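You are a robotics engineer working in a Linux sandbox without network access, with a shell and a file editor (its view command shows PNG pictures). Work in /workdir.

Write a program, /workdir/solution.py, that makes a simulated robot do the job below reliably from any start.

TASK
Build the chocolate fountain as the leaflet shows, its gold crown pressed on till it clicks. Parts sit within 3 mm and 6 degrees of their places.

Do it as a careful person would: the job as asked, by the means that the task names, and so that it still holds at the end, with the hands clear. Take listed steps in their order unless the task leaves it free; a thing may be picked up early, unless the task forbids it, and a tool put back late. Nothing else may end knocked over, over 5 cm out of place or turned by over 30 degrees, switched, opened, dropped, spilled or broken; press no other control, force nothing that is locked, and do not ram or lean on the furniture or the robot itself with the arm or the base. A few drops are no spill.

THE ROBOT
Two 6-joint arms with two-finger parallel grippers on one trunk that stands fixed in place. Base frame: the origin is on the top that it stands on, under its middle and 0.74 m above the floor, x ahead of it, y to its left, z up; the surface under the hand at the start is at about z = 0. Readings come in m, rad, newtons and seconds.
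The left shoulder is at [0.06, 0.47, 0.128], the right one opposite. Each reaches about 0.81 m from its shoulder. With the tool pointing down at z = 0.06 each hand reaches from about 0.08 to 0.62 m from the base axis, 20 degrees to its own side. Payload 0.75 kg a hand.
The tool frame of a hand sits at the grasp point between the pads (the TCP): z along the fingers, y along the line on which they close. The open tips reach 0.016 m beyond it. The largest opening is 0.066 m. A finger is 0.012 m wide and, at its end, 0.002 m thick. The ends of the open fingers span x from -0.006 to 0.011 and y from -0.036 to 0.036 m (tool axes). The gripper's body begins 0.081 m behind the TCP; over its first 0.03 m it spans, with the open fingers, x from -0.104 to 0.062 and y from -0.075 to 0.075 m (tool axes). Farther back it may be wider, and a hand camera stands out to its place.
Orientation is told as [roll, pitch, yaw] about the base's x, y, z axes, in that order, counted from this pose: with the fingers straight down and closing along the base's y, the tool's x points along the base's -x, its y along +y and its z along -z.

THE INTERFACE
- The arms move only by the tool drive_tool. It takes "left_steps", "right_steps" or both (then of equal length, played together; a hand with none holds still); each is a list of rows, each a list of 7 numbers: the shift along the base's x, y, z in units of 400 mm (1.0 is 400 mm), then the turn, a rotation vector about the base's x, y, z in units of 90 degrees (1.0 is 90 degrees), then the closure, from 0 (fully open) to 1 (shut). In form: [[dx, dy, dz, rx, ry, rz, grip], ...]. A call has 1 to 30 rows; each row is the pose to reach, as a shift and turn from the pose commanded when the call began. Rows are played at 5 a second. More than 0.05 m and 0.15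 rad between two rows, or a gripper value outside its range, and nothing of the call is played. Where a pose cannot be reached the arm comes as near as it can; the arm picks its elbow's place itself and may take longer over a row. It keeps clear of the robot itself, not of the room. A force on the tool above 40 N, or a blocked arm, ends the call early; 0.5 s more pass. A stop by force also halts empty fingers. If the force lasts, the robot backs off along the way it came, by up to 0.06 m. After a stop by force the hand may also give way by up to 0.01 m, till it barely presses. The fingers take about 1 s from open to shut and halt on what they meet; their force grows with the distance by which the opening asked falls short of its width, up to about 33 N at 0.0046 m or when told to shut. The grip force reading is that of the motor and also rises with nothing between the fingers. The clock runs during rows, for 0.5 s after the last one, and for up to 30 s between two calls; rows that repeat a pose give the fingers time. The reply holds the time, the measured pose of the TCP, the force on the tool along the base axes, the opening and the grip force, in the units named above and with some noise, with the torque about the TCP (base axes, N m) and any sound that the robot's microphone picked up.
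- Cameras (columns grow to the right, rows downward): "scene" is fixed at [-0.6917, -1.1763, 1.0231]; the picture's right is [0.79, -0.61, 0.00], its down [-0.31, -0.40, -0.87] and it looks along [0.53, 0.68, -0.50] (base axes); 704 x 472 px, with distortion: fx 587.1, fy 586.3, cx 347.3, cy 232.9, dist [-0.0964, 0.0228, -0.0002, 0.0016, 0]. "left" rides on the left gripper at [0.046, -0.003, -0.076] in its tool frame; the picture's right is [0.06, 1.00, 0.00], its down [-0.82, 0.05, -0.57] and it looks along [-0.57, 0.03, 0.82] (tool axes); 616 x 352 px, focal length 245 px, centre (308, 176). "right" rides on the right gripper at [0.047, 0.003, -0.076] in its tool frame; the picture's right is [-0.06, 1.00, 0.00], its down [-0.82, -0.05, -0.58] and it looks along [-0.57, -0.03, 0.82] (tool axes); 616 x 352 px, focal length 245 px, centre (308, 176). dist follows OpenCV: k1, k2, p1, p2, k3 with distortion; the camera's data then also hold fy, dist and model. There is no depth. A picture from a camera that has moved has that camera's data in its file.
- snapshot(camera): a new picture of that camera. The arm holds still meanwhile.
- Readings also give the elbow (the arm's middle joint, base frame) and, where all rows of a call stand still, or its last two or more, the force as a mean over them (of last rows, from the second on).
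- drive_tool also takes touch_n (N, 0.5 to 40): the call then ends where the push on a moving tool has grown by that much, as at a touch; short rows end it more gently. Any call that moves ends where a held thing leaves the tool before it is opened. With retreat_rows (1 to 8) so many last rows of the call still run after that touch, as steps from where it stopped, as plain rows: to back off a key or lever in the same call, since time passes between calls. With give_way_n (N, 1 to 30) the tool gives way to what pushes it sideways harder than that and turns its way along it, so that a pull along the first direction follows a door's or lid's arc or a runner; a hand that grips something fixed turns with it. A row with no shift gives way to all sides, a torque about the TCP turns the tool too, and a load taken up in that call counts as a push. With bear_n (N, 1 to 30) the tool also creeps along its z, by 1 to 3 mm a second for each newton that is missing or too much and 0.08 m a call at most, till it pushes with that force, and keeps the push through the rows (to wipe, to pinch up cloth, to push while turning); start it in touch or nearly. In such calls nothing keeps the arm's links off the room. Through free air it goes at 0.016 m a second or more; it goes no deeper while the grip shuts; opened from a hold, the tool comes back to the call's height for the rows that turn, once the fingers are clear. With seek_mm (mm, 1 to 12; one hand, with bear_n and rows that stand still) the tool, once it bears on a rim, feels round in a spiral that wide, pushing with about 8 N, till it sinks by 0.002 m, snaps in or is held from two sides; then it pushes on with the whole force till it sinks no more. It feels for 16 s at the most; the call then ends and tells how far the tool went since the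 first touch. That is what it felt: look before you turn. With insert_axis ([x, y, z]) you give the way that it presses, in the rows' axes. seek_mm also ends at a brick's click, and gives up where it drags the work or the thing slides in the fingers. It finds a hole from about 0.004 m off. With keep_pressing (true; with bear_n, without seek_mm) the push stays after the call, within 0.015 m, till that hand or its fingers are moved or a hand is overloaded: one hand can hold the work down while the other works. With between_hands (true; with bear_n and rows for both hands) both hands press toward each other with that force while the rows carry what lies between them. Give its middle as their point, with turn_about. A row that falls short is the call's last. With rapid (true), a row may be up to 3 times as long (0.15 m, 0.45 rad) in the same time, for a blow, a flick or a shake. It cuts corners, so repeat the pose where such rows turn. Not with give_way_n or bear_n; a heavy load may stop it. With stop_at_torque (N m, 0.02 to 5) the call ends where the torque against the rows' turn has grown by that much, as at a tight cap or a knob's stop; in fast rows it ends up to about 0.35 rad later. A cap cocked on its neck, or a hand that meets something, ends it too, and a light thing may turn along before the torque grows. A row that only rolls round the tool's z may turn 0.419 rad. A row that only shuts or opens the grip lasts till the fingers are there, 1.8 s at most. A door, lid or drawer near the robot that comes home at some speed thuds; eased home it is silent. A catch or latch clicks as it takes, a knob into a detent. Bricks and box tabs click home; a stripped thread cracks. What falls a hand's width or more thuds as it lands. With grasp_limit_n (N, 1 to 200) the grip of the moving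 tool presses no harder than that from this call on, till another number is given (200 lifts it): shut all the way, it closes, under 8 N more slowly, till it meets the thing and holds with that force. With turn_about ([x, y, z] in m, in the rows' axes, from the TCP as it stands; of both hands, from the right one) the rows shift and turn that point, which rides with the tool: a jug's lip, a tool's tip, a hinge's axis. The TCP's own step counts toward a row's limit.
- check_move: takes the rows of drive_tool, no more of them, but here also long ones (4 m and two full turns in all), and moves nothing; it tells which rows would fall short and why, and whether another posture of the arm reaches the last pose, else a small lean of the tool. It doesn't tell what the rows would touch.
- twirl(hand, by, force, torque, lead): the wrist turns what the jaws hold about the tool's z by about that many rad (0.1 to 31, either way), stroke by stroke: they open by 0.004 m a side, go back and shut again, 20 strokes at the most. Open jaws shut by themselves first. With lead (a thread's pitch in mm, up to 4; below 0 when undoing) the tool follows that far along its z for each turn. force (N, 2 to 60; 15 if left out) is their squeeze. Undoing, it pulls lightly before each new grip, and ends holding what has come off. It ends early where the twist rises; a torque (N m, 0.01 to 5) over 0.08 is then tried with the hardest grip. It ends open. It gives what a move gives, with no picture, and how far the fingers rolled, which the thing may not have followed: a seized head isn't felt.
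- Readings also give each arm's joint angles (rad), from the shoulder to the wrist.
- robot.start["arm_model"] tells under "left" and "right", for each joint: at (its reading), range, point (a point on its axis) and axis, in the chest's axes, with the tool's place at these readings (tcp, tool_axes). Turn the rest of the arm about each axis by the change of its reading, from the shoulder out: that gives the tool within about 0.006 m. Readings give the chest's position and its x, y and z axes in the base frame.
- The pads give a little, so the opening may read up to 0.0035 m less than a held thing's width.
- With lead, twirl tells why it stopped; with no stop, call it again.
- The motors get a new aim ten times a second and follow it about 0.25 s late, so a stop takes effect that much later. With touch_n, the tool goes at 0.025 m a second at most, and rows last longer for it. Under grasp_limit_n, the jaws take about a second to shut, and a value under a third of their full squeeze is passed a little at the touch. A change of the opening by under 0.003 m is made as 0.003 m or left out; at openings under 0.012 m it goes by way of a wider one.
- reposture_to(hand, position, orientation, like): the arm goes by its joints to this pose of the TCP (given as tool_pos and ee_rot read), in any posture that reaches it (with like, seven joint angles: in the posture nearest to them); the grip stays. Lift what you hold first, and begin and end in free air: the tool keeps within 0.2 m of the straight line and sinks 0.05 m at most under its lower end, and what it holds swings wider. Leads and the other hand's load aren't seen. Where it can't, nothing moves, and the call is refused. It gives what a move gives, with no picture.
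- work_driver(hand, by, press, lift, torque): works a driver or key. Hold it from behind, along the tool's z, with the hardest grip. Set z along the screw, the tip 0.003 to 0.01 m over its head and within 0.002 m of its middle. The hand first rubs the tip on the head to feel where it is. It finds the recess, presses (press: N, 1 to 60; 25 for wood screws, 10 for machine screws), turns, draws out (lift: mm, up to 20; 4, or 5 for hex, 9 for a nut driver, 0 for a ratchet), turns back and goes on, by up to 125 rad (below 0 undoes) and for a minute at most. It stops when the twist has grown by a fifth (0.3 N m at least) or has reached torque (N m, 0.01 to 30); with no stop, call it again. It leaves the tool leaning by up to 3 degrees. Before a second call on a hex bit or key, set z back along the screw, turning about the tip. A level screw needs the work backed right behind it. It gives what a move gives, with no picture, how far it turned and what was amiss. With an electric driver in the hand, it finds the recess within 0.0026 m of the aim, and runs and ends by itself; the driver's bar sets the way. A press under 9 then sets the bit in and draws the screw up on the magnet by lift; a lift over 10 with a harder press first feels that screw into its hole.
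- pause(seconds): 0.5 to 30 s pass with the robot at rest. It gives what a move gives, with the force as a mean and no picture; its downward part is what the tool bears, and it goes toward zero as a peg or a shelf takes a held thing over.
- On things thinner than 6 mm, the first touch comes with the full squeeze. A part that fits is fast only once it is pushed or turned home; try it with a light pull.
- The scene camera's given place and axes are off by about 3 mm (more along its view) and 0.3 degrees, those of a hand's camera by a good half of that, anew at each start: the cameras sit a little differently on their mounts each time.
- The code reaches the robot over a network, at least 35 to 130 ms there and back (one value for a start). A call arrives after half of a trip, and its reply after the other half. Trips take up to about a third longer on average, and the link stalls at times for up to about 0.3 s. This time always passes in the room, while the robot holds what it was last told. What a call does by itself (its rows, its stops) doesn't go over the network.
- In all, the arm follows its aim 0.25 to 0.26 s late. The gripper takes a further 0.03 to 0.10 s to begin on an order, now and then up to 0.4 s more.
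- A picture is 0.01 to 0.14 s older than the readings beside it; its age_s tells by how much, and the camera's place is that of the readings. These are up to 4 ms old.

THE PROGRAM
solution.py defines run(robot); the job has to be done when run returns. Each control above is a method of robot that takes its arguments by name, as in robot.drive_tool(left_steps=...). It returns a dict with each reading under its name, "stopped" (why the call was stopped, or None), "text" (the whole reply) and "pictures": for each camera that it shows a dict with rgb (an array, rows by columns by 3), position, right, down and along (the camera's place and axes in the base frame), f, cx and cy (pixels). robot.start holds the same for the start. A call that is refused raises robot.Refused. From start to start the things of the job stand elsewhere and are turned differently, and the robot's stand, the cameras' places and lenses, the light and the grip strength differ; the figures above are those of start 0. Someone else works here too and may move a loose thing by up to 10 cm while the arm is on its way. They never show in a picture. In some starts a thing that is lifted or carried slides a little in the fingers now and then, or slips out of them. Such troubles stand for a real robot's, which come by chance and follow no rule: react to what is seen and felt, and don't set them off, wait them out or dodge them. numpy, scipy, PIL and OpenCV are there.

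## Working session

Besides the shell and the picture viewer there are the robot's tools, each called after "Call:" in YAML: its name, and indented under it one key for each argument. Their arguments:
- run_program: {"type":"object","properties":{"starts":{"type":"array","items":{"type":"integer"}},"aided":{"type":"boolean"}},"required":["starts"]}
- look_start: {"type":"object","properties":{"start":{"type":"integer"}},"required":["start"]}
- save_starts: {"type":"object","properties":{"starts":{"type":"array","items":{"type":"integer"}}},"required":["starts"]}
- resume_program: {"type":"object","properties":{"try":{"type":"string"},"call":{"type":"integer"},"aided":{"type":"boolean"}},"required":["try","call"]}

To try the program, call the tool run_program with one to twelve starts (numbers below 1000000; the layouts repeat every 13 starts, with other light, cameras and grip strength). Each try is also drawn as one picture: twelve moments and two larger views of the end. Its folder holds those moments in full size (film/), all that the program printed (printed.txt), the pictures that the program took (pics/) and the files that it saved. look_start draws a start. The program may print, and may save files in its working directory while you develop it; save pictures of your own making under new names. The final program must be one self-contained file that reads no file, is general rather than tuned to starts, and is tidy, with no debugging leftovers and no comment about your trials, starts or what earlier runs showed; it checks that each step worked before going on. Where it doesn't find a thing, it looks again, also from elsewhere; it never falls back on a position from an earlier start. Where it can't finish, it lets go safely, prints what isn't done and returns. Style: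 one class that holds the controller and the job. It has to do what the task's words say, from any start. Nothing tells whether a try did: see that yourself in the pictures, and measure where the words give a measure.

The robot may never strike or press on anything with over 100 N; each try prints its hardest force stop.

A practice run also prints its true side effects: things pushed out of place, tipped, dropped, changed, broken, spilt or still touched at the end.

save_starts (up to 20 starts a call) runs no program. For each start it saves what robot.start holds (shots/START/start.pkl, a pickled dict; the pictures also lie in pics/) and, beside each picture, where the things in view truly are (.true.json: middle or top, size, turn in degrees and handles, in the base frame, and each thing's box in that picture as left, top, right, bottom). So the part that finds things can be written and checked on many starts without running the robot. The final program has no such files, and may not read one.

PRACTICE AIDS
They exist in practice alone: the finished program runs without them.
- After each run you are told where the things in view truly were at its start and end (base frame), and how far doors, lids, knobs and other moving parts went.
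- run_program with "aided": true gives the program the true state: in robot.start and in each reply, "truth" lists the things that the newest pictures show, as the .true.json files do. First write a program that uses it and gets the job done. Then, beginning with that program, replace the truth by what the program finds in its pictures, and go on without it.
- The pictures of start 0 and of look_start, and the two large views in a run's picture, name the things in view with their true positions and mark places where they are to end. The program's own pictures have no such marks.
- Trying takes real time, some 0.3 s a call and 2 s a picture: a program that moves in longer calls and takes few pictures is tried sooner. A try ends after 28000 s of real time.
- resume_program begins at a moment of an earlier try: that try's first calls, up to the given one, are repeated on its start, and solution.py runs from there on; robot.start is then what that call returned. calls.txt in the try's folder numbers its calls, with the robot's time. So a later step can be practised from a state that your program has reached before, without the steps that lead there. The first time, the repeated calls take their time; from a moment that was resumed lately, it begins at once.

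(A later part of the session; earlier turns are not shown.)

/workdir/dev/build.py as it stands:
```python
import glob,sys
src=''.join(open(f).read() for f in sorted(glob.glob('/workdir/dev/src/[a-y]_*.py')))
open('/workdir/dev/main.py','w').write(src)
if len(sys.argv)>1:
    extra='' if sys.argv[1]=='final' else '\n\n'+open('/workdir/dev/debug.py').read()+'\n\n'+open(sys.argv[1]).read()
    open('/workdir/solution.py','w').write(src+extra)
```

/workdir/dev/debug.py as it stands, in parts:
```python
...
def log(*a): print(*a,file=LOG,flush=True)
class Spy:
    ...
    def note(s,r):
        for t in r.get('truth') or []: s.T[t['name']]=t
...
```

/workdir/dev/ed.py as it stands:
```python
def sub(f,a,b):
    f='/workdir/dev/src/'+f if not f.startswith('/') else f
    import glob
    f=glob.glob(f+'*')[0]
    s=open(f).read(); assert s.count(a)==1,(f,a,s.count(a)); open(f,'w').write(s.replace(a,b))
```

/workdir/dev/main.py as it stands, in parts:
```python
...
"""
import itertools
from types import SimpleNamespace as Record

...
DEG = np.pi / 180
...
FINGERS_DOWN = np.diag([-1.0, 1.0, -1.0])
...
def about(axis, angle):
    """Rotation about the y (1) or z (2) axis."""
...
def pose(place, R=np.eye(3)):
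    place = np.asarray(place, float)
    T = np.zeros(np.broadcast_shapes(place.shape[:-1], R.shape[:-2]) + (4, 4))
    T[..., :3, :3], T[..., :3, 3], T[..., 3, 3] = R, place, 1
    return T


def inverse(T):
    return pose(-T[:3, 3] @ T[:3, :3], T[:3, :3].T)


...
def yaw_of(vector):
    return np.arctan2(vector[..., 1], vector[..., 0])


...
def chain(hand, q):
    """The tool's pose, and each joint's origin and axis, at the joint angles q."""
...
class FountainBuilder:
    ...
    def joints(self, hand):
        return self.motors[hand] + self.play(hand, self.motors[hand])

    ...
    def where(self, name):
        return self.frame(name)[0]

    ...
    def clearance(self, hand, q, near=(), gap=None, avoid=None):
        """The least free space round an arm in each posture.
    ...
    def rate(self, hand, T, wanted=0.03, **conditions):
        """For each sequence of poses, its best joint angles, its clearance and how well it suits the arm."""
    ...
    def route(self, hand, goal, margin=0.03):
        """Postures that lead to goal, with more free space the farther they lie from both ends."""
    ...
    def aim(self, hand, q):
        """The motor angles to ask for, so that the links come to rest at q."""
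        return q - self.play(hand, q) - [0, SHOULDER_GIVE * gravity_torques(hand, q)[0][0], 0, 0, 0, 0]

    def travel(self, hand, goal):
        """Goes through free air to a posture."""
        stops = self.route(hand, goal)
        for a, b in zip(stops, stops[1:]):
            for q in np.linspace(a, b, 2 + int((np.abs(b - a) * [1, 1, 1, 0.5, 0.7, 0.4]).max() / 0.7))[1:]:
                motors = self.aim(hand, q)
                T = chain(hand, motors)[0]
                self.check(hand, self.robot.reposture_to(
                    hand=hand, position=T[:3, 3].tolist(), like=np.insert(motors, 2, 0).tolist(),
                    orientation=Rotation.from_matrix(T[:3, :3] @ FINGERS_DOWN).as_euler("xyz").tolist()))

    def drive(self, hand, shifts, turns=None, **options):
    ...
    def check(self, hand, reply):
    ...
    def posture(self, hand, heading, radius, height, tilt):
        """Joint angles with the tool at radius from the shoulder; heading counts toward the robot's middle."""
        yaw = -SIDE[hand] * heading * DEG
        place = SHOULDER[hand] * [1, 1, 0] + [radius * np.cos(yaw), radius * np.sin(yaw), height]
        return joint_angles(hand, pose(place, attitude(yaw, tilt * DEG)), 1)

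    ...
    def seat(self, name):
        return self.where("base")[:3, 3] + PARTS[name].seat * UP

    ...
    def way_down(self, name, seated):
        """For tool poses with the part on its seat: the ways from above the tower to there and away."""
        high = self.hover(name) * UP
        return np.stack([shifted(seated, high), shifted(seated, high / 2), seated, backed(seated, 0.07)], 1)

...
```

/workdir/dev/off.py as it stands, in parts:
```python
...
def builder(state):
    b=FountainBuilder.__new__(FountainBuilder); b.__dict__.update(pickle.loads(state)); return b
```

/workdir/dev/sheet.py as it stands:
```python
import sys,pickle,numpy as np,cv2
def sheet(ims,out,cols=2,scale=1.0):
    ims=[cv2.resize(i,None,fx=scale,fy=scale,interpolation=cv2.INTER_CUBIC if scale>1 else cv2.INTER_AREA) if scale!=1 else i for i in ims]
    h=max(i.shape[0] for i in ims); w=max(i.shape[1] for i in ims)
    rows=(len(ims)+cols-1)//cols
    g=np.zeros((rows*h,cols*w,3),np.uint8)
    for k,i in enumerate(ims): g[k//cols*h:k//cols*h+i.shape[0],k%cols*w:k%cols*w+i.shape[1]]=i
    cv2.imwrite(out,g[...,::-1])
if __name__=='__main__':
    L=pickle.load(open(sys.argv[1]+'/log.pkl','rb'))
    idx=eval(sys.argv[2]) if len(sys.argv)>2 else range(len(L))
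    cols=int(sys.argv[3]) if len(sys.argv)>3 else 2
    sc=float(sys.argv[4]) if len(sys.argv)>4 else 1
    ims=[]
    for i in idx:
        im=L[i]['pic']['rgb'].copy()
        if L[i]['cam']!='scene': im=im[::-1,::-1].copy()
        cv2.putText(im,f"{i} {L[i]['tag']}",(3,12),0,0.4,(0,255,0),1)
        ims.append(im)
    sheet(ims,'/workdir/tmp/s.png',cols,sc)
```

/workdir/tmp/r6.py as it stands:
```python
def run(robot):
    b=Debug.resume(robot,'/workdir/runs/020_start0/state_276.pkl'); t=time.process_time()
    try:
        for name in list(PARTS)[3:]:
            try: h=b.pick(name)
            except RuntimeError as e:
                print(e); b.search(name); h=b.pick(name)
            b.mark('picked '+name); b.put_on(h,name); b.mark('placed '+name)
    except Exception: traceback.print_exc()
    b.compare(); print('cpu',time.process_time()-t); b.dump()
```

View /workdir/start0/pics/000_scene.png

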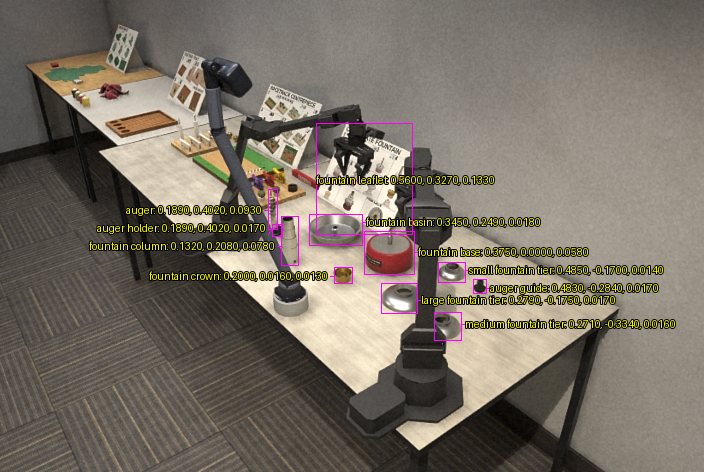

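```bash
cd /workdir && python3 - <<'E'
import sys; sys.path.insert(0,'dev')
from ed import sub
sub('d_','tip=24.5, depth=7','tip=24, depth=10')
sub('d_','tip=21.5, depth=7','tip=21, depth=10')
sub('d_','tip=18.5, depth=7','tip=18, depth=10')
E
python3 dev/build.py tmp/r6.py
```

```text
(no output)
```

Call:
resume_program:
  try: "020_start0"
  call: 276
  aided: true

```text
start 0: the program ran to its end; ended at 312 s after 24 calls; force stops 0; side effects: cf large is still touched; picture: runs/022_start0/film.png
truly, at the start (base frame, m): fountain basin middle [0.345, 0.249, 0.018], turned -85.0 degrees; auger middle [0.189, 0.402, 0.093], turned -88.0 degrees; fountain column middle [0.132, 0.208, 0.078], turned 180.0 degrees; large fountain tier middle [0.279, -0.175, 0.017], turned -81.0 degrees; medium fountain tier middle [0.271, -0.334, 0.016], turned 89.0 degrees; small fountain tier middle [0.485, -0.17, 0.014], turned -71.0 degrees; auger guide middle [0.483, -0.284, 0.017], turned -136.0 degrees; fountain crown middle [0.2, 0.016, 0.013], turned 160.0 degrees; fountain base middle [0.375, 0.0, 0.058], turned -90.0 degrees; fountain leaflet middle [0.56, 0.327, 0.133], turned -91.0 degrees; auger holder middle [0.189, 0.402, 0.017], turned -88.0 degrees
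truly, at the end (base frame, m): fountain basin middle [0.375, 0.0, 0.088], turned -139.0 degrees; auger middle [0.375, 0.0, 0.175], turned -32.0 degrees; fountain column middle [0.376, 0.0, 0.152], turned 102.0 degrees; large fountain tier middle [0.277, -0.177, 0.184], turned -81.0 degrees; medium fountain tier middle [0.271, -0.334, 0.016], turned 89.0 degrees; small fountain tier middle [0.485, -0.17, 0.014], turned -71.0 degrees; auger guide middle [0.483, -0.284, 0.017], turned -136.0 degrees; fountain crown middle [0.2, 0.016, 0.013], turned 160.0 degrees; fountain base middle [0.375, 0.0, 0.058], turned -90.0 degrees; auger holder middle [0.186, 0.401, 0.017], turned -90.0 degrees; rose bush middle [0.265, 0.61, 0.033], turned -90.0 degrees; rose bush middle [0.33, 0.61, 0.033], turned -90.0 degrees; fountain leaflet middle [0.56, 0.327, 0.133], turned -91.0 degrees; podium middle [0.405, 0.61, 0.023], turned -90.0 degrees; parts holder middle [0.338, 0.67, 0.009], turned -90.0 degrees; purple racehorse middle [0.31, 0.715, 0.038], turned -90.0 degrees
MARK picked large tier call 298 t=309.8
Traceback (most recent call last):
  File "solution.py", line 1395, in run
    b.mark('picked '+name); b.put_on(h,name); b.mark('placed '+name)
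                            ~~~~~~~~^^^^^^^^
  File "solution.py", line 1304, in put_on
    spec, swept = PARTS[name], self.bring(hand, name)
                               ~~~~~~~~~~^^^^^^^^^^^^
  File "solution.py", line 1236, in bring
    self.travel(hand, q[best, 0])
    ~~~~~~~~~~~^^^^^^^^^^^^^^^^^^
  File "solution.py", line 921, in travel
    self.check(hand, self.robot.reposture_to(
                     ~~~~~~~~~~~~~~~~~~~~~~~^
  File "solution.py", line 1338, in g
    s.n+=1; r=f(**kw); s.note(r)
              ~^^^^^^
Refused: it found no way there; nothing moved
   base [371.7  -0.8   0. ] err [-3.3 -0.8 -0.5] tilt 0.0/0 yaw 178/-90.0
   large tier [ 272.5 -179.1  166.9] err [-4.1 -1.1 -0.2] tilt 3.4/3 yaw -0/-81.0
   crown [196.   14.6  -0. ] err [-4.  -1.4 -0. ] tilt 0.0/0 yaw -0/160.0
   medium tier [ 267.7 -335.5    0. ] err [-3.3 -1.5 -0.5] tilt 0.0/0 yaw -0/89.0
   basin [371.7  -1.6  69.6] err [-3.3 -1.5 -0.9] tilt 0.1/0 yaw -54/-139.0
   holder [185.1 400.7   0. ] err [-0.9 -0.3 -0.5] tilt 0.0/0 yaw -0/-90.0
   small tier [ 481.6 -171.8   -0. ] err [-3.4 -1.8 -0. ] tilt 0.0/0 yaw 0/-71.0
   guide [ 479.8 -285.9   -0. ] err [-3.2 -1.9 -0. ] tilt 0.0/0 yaw -0/-136.0
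   column [372.2  -1.3  73.6] err [-3.8 -1.3 -0.9] tilt 0.0/0 yaw -79/102.0
   auger [371.7  -1.1 101.5] err [-3.2 -1.1 -1. ] tilt 0.1/0 yaw -33/-32.0
   leaflet [560. 325.] -2.0 [0.56, 0.327, 0.133] -91.0
cpu 2.568879543
```

```bash
cd /workdir && tail -5 runs/022_start0/calls.txt | cut -c1-400; tail -8 runs/022_start0/log.txt | cut -c1-250; cat > tmp/t12.py <<'E'
import sys; sys.path.insert(0,'/workdir/dev')
from off import *
b=builder(open('/workdir/runs/022_start0/state_298.pkl','rb').read())
hand,name='right','large tier'
turns = np.arange(30, 360, 7.5) * DEG + yaw_of(b.where("base")[:3, 0])
hold = inverse(b.where(name)) @ b.where(hand)
way = b.way_down(name, pose(b.seat(name), about(2, turns)) @ hold)
q, space, merit = b.rate(hand, way, near=b.tower, avoid=())
best=merit.argmax()
print(q[best]/DEG, space[best])
stops=b.route(hand,q[best,0])
for a,c in zip(stops,stops[1:]):
    for qq in np.linspace(a, c, 2 + int((np.abs(c - a) * [1, 1, 1, 0.5, 0.7, 0.4]).max() / 0.7)):
        T=chain(hand,b.aim(hand,qq))[0]
        print(qq/DEG, T[:3,3]*1e3, T[:3,2], b.clearance(hand,qq[None]))
    print()
print(b.joints('left')/DEG,b.where('left')[:3,3])
E
python3 tmp/t12.py
```

```text
295 305.6 s drive_tool
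296 305.7 s snapshot
297 309.8 s drive_tool
298 309.8 s snapshot
299 311.9 s reposture_to
  drive 294 right cmd [ 12.9   5.7 -10.8] [ 0. -0.  0.] got [ 12.1   5.5 -10.8] [ 0. -0. -0.] gap 66.1 F [-4.3 -8.1  3.7]  
  drive 295 right cmd [0. 0. 0.]  got [0.5 1.2 0.3] [ 0.5 -0.1 -0. ] gap 52.8 F [-3.  -5.   2.6]  
    fit 296 right large tier+0 n532 sc 0.68 sur 2.0 [ 2.  -0.2  0.2] [-0.  -0.1 -0.1]
    fit 296 right large tier+0 n532 sc 0.67 sur 1.9 [ 1.8 -0.2  0.4] [ 0.   1.3 -0.1]
  drive 297 right cmd [ 0.  0. 60.] [0. 0. 0.] got [-1.1 -0.3 48.2] [-1.6  0.8  0.2] gap 52.8 F [-0.5  0.5 -8.9]  
    fit 298 right large tier+0 n536 sc 0.67 sur 2.7 [-0.   0.1 -0.6] [-0.1 -0.4  0.2]
    fit 298 right large tier+0 n536 sc 0.68 sur 0.6 [ 0.1  0.1 -0.6] [-0.2 -2.   0.3]
MARK picked large tier call 298
[[ 46.94  12.58  71.33  34.79  52.68 -43.65]
 [ 46.99  13.17  86.75  44.54  40.26 -57.69]
 [ 47.03  17.96  96.65  60.92  31.21 -77.71]
 [ 42.19   7.07 103.9   57.77  36.9  -76.18]] 0.07049074673652649
[ 74.49  -3.4  140.69  95.09 -39.2  -58.96] [ 272.02 -169.56   97.15] [ 0.74  0.32 -0.59] [0.04]
[ 74.4  -18.97 126.52 124.54 -49.76 -99.3 ] [ 272.77 -173.93  226.79] [ 0.75  0.31 -0.59] [0.08]

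[ 74.4  -18.97 126.52 124.54 -49.76 -99.3 ] [ 272.77 -173.93  226.79] [ 0.75  0.31 -0.59] [0.08]
[ 60.67  -3.19  98.93  79.66   1.46 -71.48] [314.91   0.83 392.02] [ 0.46  0.88 -0.08] [0.08]
[ 46.94  12.58  71.33  34.79  52.68 -43.65] [369.71  -3.86 335.89] [ 0.15  0.81 -0.57] [0.06]

[ 19.75 -28.83  98.46   0.16 101.2   -0.19] [0.27 0.39 0.33]
```

```bash
cd /workdir && python3 - <<'E'
import sys; sys.path.insert(0,'dev')
from ed import sub
sub('f_','''        """Goes through free air to a posture."""
        stops = self.route(hand, goal)
        for a, b in zip(stops, stops[1:]):
            for q in np.linspace(a, b, 2 + int((np.abs(b - a) * [1, 1, 1, 0.5, 0.7, 0.4]).max() / 0.7))[1:]:
                motors = self.aim(hand, q)
                T = chain(hand, motors)[0]
                self.check(hand, self.robot.reposture_to(
                    hand=hand, position=T[:3, 3].tolist(), like=np.insert(motors, 2, 0).tolist(),
                    orientation=Rotation.from_matrix(T[:3, :3] @ FINGERS_DOWN).as_euler("xyz").tolist()))
''','''        """Goes through free air to a posture, in short hops that never end with a straight wrist."""
        stops, hops = self.route(hand, goal), []
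        for a, b in zip(stops, stops[1:]):
            count = 1 + int((np.abs(b - a) * [1, 1, 1, 0.5, 0.7, 0.4]).max() / 0.7)
            line = np.linspace(a, b, 10 * count + 1)
            bent = np.flatnonzero(np.abs(line[:, 4]) > 0.2)
            hops += [line[bent[np.abs(bent - i).argmin()]] for i in range(10, len(line), 10) if len(bent)]
        for q in hops[:-1]:
            with contextlib.suppress(self.robot.Refused):
                self.hop(hand, q)
        self.hop(hand, goal)

    def hop(self, hand, q):
        motors = self.aim(hand, q)
        T = chain(hand, motors)[0]
        self.check(hand, self.robot.reposture_to(
            hand=hand, position=T[:3, 3].tolist(), like=np.insert(motors, 2, 0).tolist(),
            orientation=Rotation.from_matrix(T[:3, :3] @ FINGERS_DOWN).as_euler("xyz").tolist()))
''')
sub('a_','import itertools\n','import contextlib\nimport itertools\n')
sub('/workdir/dev/debug.py','''            s.n+=1; r=f(**kw); s.note(r)
''','''            try: r=f(**kw)
            except s.Refused as e: log('   ! REFUSED',k,e,kw if k!='drive_tool' else ''); raise
            s.n+=1; s.note(r)
''')
E
python3 dev/build.py tmp/r6.py
```

```text
(no output)
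```

Call:
resume_program:
  try: "020_start0"
  call: 276
  aided: true

```text
start 0: the program ran to its end; ended at 317 s after 29 calls; force stops 0; side effects: cf large is still touched; picture: runs/023_start0/film.png
truly, at the start (base frame, m): fountain basin middle [0.345, 0.249, 0.018], turned -85.0 degrees; auger middle [0.189, 0.402, 0.093], turned -88.0 degrees; fountain column middle [0.132, 0.208, 0.078], turned 180.0 degrees; large fountain tier middle [0.279, -0.175, 0.017], turned -81.0 degrees; medium fountain tier middle [0.271, -0.334, 0.016], turned 89.0 degrees; small fountain tier middle [0.485, -0.17, 0.014], turned -71.0 degrees; auger guide middle [0.483, -0.284, 0.017], turned -136.0 degrees; fountain crown middle [0.2, 0.016, 0.013], turned 160.0 degrees; fountain base middle [0.375, 0.0, 0.058], turned -90.0 degrees; fountain leaflet middle [0.56, 0.327, 0.133], turned -91.0 degrees; auger holder middle [0.189, 0.402, 0.017], turned -88.0 degrees
truly, at the end (base frame, m): fountain basin middle [0.375, 0.0, 0.088], turned -139.0 degrees; auger middle [0.375, 0.0, 0.175], turned -32.0 degrees; fountain column middle [0.376, 0.0, 0.152], turned 102.0 degrees; large fountain tier middle [0.23, -0.416, 0.847], turned -62.0 degrees; medium fountain tier middle [0.271, -0.334, 0.016], turned 89.0 degrees; small fountain tier middle [0.485, -0.17, 0.014], turned -71.0 degrees; auger guide middle [0.483, -0.284, 0.017], turned -136.0 degrees; fountain crown middle [0.2, 0.016, 0.013], turned 160.0 degrees; auger holder middle [0.186, 0.401, 0.017], turned -90.0 degrees; rose bush middle [0.265, 0.61, 0.033], turned -90.0 degrees; rose bush middle [0.33, 0.61, 0.033], turned -90.0 degrees; fountain leaflet middle [0.56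, 0.327, 0.133], turned -91.0 degrees; podium middle [0.405, 0.61, 0.023], turned -90.0 degrees; parts holder middle [0.338, 0.67, 0.009], turned -90.0 degrees; purple racehorse middle [0.31, 0.715, 0.038], turned -90.0 degrees; red racehorse middle [0.36, 0.715, 0.038], turned -90.0 degrees
MARK picked large tier call 299 t=311.2
Traceback (most recent call last):
  File "solution.py", line 1407, in run
    b.mark('picked '+name); b.put_on(h,name); b.mark('placed '+name)
                            ~~~~~~~~^^^^^^^^
  File "solution.py", line 1314, in put_on
    spec, swept = PARTS[name], self.bring(hand, name)
                               ~~~~~~~~~~^^^^^^^^^^^^
  File "solution.py", line 1246, in bring
    self.travel(hand, q[best, 0])
    ~~~~~~~~~~~^^^^^^^^^^^^^^^^^^
  File "solution.py", line 926, in travel
    self.hop(hand, goal)
    ~~~~~~~~^^^^^^^^^^^^
  File "solution.py", line 931, in hop
    self.check(hand, self.robot.reposture_to(
                     ~~~~~~~~~~~~~~~~~~~~~~~^
  File "solution.py", line 1348, in g
    try: r=f(**kw)
           ~^^^^^^
Refused: it found no way there; nothing moved
   base [371.7  -0.8   0. ] err [-3.3 -0.8 -0.5] tilt 0.0/0 yaw 178/-90.0
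   large tier [ 241.9 -407.5  848.7] err [-3.5  1.6  0.9] tilt 96.1/96 yaw -73/-62.0
   crown [196.   14.7  -0. ] err [-4.  -1.3 -0. ] tilt 0.0/0 yaw -0/160.0
   medium tier [ 267.7 -335.6    0. ] err [-3.3 -1.6 -0.5] tilt 0.0/0 yaw -0/89.0
   basin [371.7  -1.5  69.6] err [-3.3 -1.5 -0.9] tilt 0.1/0 yaw -54/-139.0
   holder [185.1 400.7   0. ] err [-0.9 -0.3 -0.5] tilt 0.0/0 yaw -0/-90.0
   small tier [ 481.6 -171.8   -0. ] err [-3.4 -1.8 -0. ] tilt 0.0/0 yaw 0/-71.0
   guide [ 479.9 -285.9   -0. ] err [-3.1 -1.9 -0. ] tilt 0.0/0 yaw -0/-136.0
   column [372.2  -1.2  73.6] err [-3.8 -1.2 -0.9] tilt 0.0/0 yaw -79/102.0
   auger [371.7  -1.  101.5] err [-3.2 -1.  -1. ] tilt 0.1/0 yaw -33/-32.0
   leaflet [560. 325.] -2.0 [0.56, 0.327, 0.133] -91.0
cpu 2.829883601
```

```bash
cd /workdir && cut -c1-420 runs/023_start0/log.txt | grep -v "fit "; tail -8 runs/023_start0/calls.txt; sed -i 's#runs/022_start0/state_298#runs/023_start0/state_299#' tmp/t12.py; python3 tmp/t12.py
```

```text
   ! 277 check_move None ['every row is in reach']
PLAN large tier right tilt 54 yaw 22 space 34 q [ 74.4   6.6 143.9  77.1 -40.6 -36.2]
  drive 280 right cmd [0. 0. 0.]  got [-0.1 -1.   0.1] [-0.1 -0.  -0.1] gap 66.1 F [ 3.6  6.6 -3.3]  
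  drive 288 right cmd [-0.5 -2.1 -3.5] [-0. -0.  0.] got [-1.  -3.4 -4.3] [-0.4  0.  -0.1] gap 66.1 F [1.5 1.1 6. ]  
  drive 290 right cmd [ 34.   15.6 -25.6] [-0. -0.  0.] got [ 32.9  11.1 -28.8] [-0.7 -0.3 -0. ] gap 66.1 F [-2.2 -7.9  1.7]  
  drive 292 right cmd [ 21.6  12.9 -12.4] [-0. -0.  0.] got [ 21.3  11.6 -11.8] [-0.3 -0.1 -0. ] gap 66.1 F [-3.6 -8.1  3.7]  
  drive 294 right cmd [ 13.5   7.  -11.1] [ 0. -0.  0.] got [ 13.1   7.8 -11. ] [ 0. -0. -0.] gap 66.1 F [-3.6 -7.1  5.4]  
  drive 295 right cmd [0. 0. 0.]  got [0.4 0.9 0.1] [ 0.4  0.  -0. ] gap 52.8 F [-1.6 -8.1  2.9]  
  drive 297 right cmd [ 0.  0. 60.] [0. 0. 0.] got [-0.9 -0.2 47.9] [-1.7  0.7  0.2] gap 52.8 F [-1.   0.7 -9.2]  
  drive 298 right cmd [ 0.9  0.2 12.1] [ 1.7 -0.7 -0.2] got [ 0.8  1.1 12.5] [ 1.8 -0.6  0.1] gap 52.8 F [ 0.9  2.  -6.5]  
MARK picked large tier call 299
   ! REFUSED reposture_to it found no way there; nothing moved {'hand': 'right', 'position': [0.24693695564543605, -0.2005446468239112, 0.757339963258186], 'like': [0.8562847601567892, -0.3474637066195256, 0.0, 1.1420311353149084, 0.9103618813286282, 0.2259247122889526, -1.1054408754725882], 'orientation': [-2.7109463172812007, -0.8717539861158184, -2.6060135241121514]}
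   ! REFUSED reposture_to it found no way there; nothing moved {'hand': 'right', 'position': [0.2949777057492393, -0.08528079880754269, 0.5192714953415767], 'like': [0.8303666600292264, -0.16859593246255192, 0.0, 1.2406389126073014, 0.5758947479778831, 0.9126030316023209, -0.7371649581103993], 'orientation': [-0.6108796267090593, -1.2088154244631024, 1.9400315203418728]}
   ! REFUSED reposture_to it found no way there; nothing moved {'hand': 'right', 'position': [0.36964517192591967, -0.0036452539019472263, 0.33554662863996965], 'like': [0.8303666600292264, 0.1965892288201812, 0.0, 1.2405143708551383, 0.5757939572331207, 0.9121100305665962, -0.7371649581103993], 'orientation': [-0.023149601196980285, -0.9570457032500224, 1.413336009120181]}
295 305.8 s drive_tool
296 305.8 s snapshot
297 309.9 s drive_tool
298 311.2 s drive_tool
299 311.3 s snapshot
300 313.6 s reposture_to
301 315.0 s reposture_to
302 316.4 s reposture_to
[[ 47.08  12.58  71.31  34.38  52.58 -43.37]
 [ 47.12  13.16  86.74  44.09  40.08 -57.31]
 [ 47.17  17.94  96.64  60.5   30.94 -77.33]
 [ 42.39   7.02 103.91  57.37  36.61 -75.78]] 0.07049074673652649
[ 74.52  -5.09 140.34  95.32 -39.53 -59.4 ] [ 273.08 -168.03  109.08] [ 0.75  0.33 -0.57] [0.05]
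[ 74.45 -18.34 128.57 120.94 -47.57 -94.21] [ 273.8  -171.66  217.57] [ 0.76  0.32 -0.57] [0.07]

[ 74.45 -18.34 128.57 120.94 -47.57 -94.21] [ 273.8  -171.66  217.57] [ 0.76  0.32 -0.57] [0.07]
[ 62.25 -24.21  94.27  96.79 -36.81 -89.89] [ 332.88 -203.08  576.56] [0.89 0.4  0.23] [0.08]
[ 50.05 -30.07  59.98  72.65 -26.05 -85.57] [ 197.65 -435.53  847.37] [ 0.53 -0.02  0.85] [0.08]

[ 50.05 -30.07  59.98  72.65 -26.05 -85.57] [ 197.65 -435.53  847.37] [ 0.53 -0.02  0.85] [0.08]
[ 48.57 -19.46  65.64  53.51  13.27 -64.47] [ 246.94 -200.54  757.34] [0.39 0.71 0.58] [0.08]
[ 47.08  -8.85  71.31  34.38  52.58 -43.37] [294.98 -85.28 519.27] [ 0.26  0.92 -0.29] [0.08]

[ 47.08  -8.85  71.31  34.38  52.58 -43.37] [294.98 -85.28 519.27] [ 0.26  0.92 -0.29] [0.08]
[ 47.08  12.58  71.31  34.38  52.58 -43.37] [369.65  -3.65 335.55] [ 0.15  0.8  -0.58] [0.06]

[ 20.04 -28.84  98.55  -0.03 101.    -0.11] [0.27 0.39 0.33]
```

```bash
cd /workdir && ls -t tmp/*.py | head -12; for f in tmp/b4.py tmp/b5.py tmp/b6.py; do echo "--- $f"; cat $f; done
```

```text
tmp/t13.py
tmp/t12.py
tmp/show.py
tmp/r6.py
tmp/t9.py
tmp/r2.py
tmp/t11.py
tmp/r5.py
tmp/t10.py
tmp/t7.py
tmp/t8.py
tmp/r4.py
--- tmp/b4.py
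import sys; sys.path.insert(0,'dev')
from ba import *
out={}; allviews=[]
for run in('006_start7','006_start8'):
    L,M,T=load(run); names=[n for n in A if n in T and n not in('auger',)]; pos={n:place(T,n) for n in names}; B=[(Lathe(F[n](A[n])),pos[n],np.eye(3)) for n in pos]
    for l in L:
        v=init2(l,M,{'fountain base':pos['fountain base']},n=14,keep=2); c0,R0_=v.c.copy(),v.R.copy(); best=None
        S=[sample(v,B,k) for k in range(1,len(B))]; W=np.vstack([x[1] for x in S]); n=np.vstack([x[3] for x in S]); AB=cv2.GaussianBlur(v.AB,(0,0),1.5); o=np.c_[n[:,0]**2-n[:,1]**2,2*n[:,0]*n[:,1]]
        for a in np.arange(-0.12,0.12,0.004):
            Q=Rz(a); v.c=pos['fountain base']+Q@(c0-pos['fountain base']); v.R=Q@R0_; u=v.proj(W); g=v.inside(u); i=np.round(u[g]).astype(int); sc=(AB[i[:,1],i[:,0]]*o[g]).sum()
            if best is None or sc>best[0]: best=(sc,v.c,v.R)
        sc,v.c,v.R=best; fitcam(v,B,(3,2,1.5),sp=0.01,sr=0.05); allviews.append((v,pos)); v.l=l; v.run=run; v.sc=sc
good=[x for x in allviews if x[0].sc>25]
shapeba(good[::2],names,iters=(2,2,1.5,1.5,1.5),free=['fountain base','fountain basin'],sig=3)
for v,pos in allviews:
    B=[(Lathe(F[n](A[n])),pos[n],np.eye(3)) for n in pos]; sc=fitcam(v,B,(2,1.5,1.5),sp=0.01,sr=0.05)
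    out.setdefault(v.run,[]).append(dict(c=v.c,R=v.R,sc=sc,side=v.sc,H=v.H6,l={k:(x if k!='pic' else {a:b for a,b in x.items() if a!='rgb'}) for k,x in v.l.items()}))
pickle.dump(out,open('tmp/truecams.pkl','wb'))
--- tmp/b5.py
import sys; sys.path.insert(0,'dev')
from kin import *
np.set_printoptions(precision=2)
D=pickle.load(open('tmp/truecams.pkl','rb'))
for run in D:
  for h in('left','right'):
    k=Kin(h); print(run,h)
    for i,d in enumerate([d for d in D[run] if d['l']['cam']==h]):
        l=d['l']; pic=l['pic']; Rc=np.array([pic['right'],pic['down'],pic['along']]).T; Q=d['R']@Rc.T
        p=np.array(l['last'][h+'_tool_pos']); R=rpy2R(l['last'][h+'_ee_rot']); pt=d['c']+Q@(p-pic['position'])
        dq=np.linalg.solve(k.jac(l['q'][h]),np.r_[pt-p,rv(Q)])
        if i<13: print(i,l['tag'][-3:],'%.2f %3d'%(d['sc'],d['side']),'dp',(pt-p)*1e3,'w tool',np.degrees(R.T@rv(Q)),'dq',np.degrees(dq))
--- tmp/b6.py
import sys; sys.path.insert(0,'dev')
from kin import *
np.set_printoptions(precision=2)
D=pickle.load(open('tmp/truecams.pkl','rb'))
def sk(v): return np.array([[0,-v[2],v[1]],[v[2],0,-v[0]],[-v[1],v[0],0]])
def feats(k,q):
    p,R,ax,pt=k.chain(q); J=k.jac(q)
    coms=[(1,(pt[1]+pt[2])/2,0.8),(2,(pt[2]+pt[3])/2,0.8),(5,p-0.11*R[:,2],0.9)]
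    tau=np.array([sum(np.cross(c-pt[j],[0,0,-9.81*m])@ax[j] for jj,c,m in coms if jj>=j) for j in range(6)])
    return dict(off=J,sag=(J*tau)[:,[1,2,3,4]],toolp=np.vstack([R,0*R]),toolr=np.vstack([0*R,R]),basep=np.vstack([np.eye(3),0*R]),baser=np.vstack([-sk(p-k.S),np.eye(3)])[:,:2],
       gain=J*q, links=np.vstack([np.c_[pt[2]-pt[1],pt[3]-pt[2]],np.zeros((3,2))]), sin=np.c_[J*np.sin(q),J*np.cos(q)],
       axes=np.hstack([np.vstack([-sk(p-pt[j]),np.eye(3)])@np.c_[ax[j+1 if j!=1 else 2],np.cross(ax[j],ax[j+1]) if j!=1 else (pt[2]-pt[1])/.3][:,1:] for j in range(5)]))
for run in D:
  for h in('left','right'):
    k=Kin(h); E=[];Fs=[];Hs=[]
    for d in [d for d in D[run] if d['l']['cam']==h and d['side']>60]:
        l=d['l']; pic=l['pic']; Rc=Rot.from_matrix(np.array([pic['right'],pic['down'],pic['along']]).T).as_matrix(); Q=d['R']@Rc.T
        p=np.array(l['last'][h+'_tool_pos']); pt=d['c']+Q@(p-pic['position'])
        E.append(np.r_[pt-p,rv(Q)]); Fs.append(feats(k,l['q'][h]))
    E=np.array(E); w=np.r_[1,1,1,.2,.2,.2]; print(run,h,len(E))
    for use in (['off','toolp','toolr'],['off','toolp','toolr','sag'],['off','toolp','toolr','sag','basep','baser'],['off','toolp','toolr','sag','basep','baser','links','axes'],['off','toolp','toolr','sag','basep','baser','gain']):
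        X=np.array([np.hstack([f[u] for u in use]) for f in Fs]); Xw=(X*w[:,None]).reshape(-1,X.shape[2]); y=(E*w).ravel()
        x=np.linalg.solve(Xw.T@Xw+np.eye(X.shape[2])*(0.0002/0.03)**2,Xw.T@y); r=E-X@x
        print('  ',len(x),use[-1],'rms mm',r[:,:3].std(0)*1e3,'deg',np.degrees(r[:,3:].std(0)))
        if use[-1]=='baser':
            i=0
            for u in use: n=Fs[0][u].shape[1]; print('       ',u,x[i:i+n]*1e3,end=''); i+=n
            print()
    if h=='right':
        use=['off','toolp','toolr','sag','basep','baser']; X=np.array([np.hstack([f[u] for u in use]) for f in Fs]); W=np.ones(len(E))
        for it in range(10):
            Xw=(X*w[:,None]*W[:,None,None]).reshape(-1,X.shape[2]); y=(E*w*W[:,None]).ravel(); x=np.linalg.solve(Xw.T@Xw+np.eye(X.shape[2])*(0.0002/0.03)**2,Xw.T@y); r=E-X@x
            W=1/np.sqrt(1+(np.linalg.norm(r*w,axis=1)/0.0007)**2)
        dd=[d for d in D[run] if d['l']['cam']==h and d['side']>60]
        for i in range(len(E)):
            if W[i]<0.68: print(i,'%.2f'%dd[i]['sc'],dd[i]['l']['q'][h],r[i,:3]*1e3,np.degrees(r[i,3:]),'dq',np.degrees(np.linalg.solve(Fs[i]['off'],r[i])))
        print('med',np.median(np.abs(r[:,:3]),0)*1e3, x*1e3)
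```

```bash
cd /workdir && for f in tmp/t9.py tmp/t11.py tmp/t10.py tmp/t7.py; do echo "--- $f"; cat $f; done
```

```text
--- tmp/t9.py
import sys,re; sys.path.insert(0,'/workdir/dev')
from off import *
for run in ('013_start0','012_start2','012_start3'):
    V=loadrun(run); b=builder(open(sorted(glob.glob(f'/workdir/runs/{run}/state_6*.pkl'))[0],'rb').read())
    b.read_label(V[16:24]); print(yaw_of(b.where('base')[:3,0])/DEG)
--- tmp/t11.py
import sys,re; sys.path.insert(0,'/workdir/dev')
from off import *
R=pickle.load(open(sorted(glob.glob('/workdir/runs/*/probe.pkl'))[-1],'rb'))
np.set_printoptions(precision=2,formatter={'float':lambda x:f'{x:6.2f}'})
for tag,cmd,q,T,p in R:
    if tag=='start': T0,q0,c=T,q,np.zeros(3); print(tag,q/DEG); continue
    c=c+cmd; w=joint_angles('right',shifted(T0,c*MM),1)
    print(tag,'err',(T[:3,3]-T0[:3,3])*1e3-c,'rot',rotation_vector(T[:3,:3]@T0[:3,:3].T)*1e3,'dq',(q-w)*1e3)
--- tmp/t10.py
import sys,re; sys.path.insert(0,'/workdir/dev')
from off import *
V={v.n:v for v in loadrun('013')}
L=open('/workdir/runs/013_start0/log.txt').read()
np.set_printoptions(precision=1)
for m in re.finditer(r'drive (\d+) left cmd \[([^\]]*)\] \[([^\]]*)\]',L):
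    n=int(m[1])
    if n-1 in V and n+1 in V and 88<n<120:
        a,c=V[n-1].motors['left'],V[n+1].motors['left']; s=np.array(m[2].split(),float)*MM; t=np.array(m[3].split(),float)*DEG
        T=chain('left',a)[0]; want=joint_angles('left',pose(T[:3,3]+s,rotation(t)@T[:3,:3]),np.sign(a[4]))
        print(n,s*1e3,'want',(want-a)*1e3,'got',(c-a)*1e3,'diff',(c-want)*1e3)
print(a/DEG)
--- tmp/t7.py
import sys,re; sys.path.insert(0,'/workdir/dev')
from off import *
V=loadrun('016'); v=V[0]; b=builder(v.state)
ims=[overlay(b,v,['auger'],3,130)]
b.loosen(('right','drift'),np.array([4*MM]*3+[0.5*DEG]*3))
for i in range(3):
    print(b.measure(v,'auger',least=0.3)); b.loosen(('right','drift'),np.array([1*MM]*3+[0.5*DEG]*3))
ims.append(overlay(b,v,['auger'],3,130)); sheet(ims,'/workdir/tmp/s.png',2)
R=pickle.load(open('/workdir/runs/017_start0/probe.pkl','rb'))
for _,t in R:
    if 'joint 5' in t: print(t)
```

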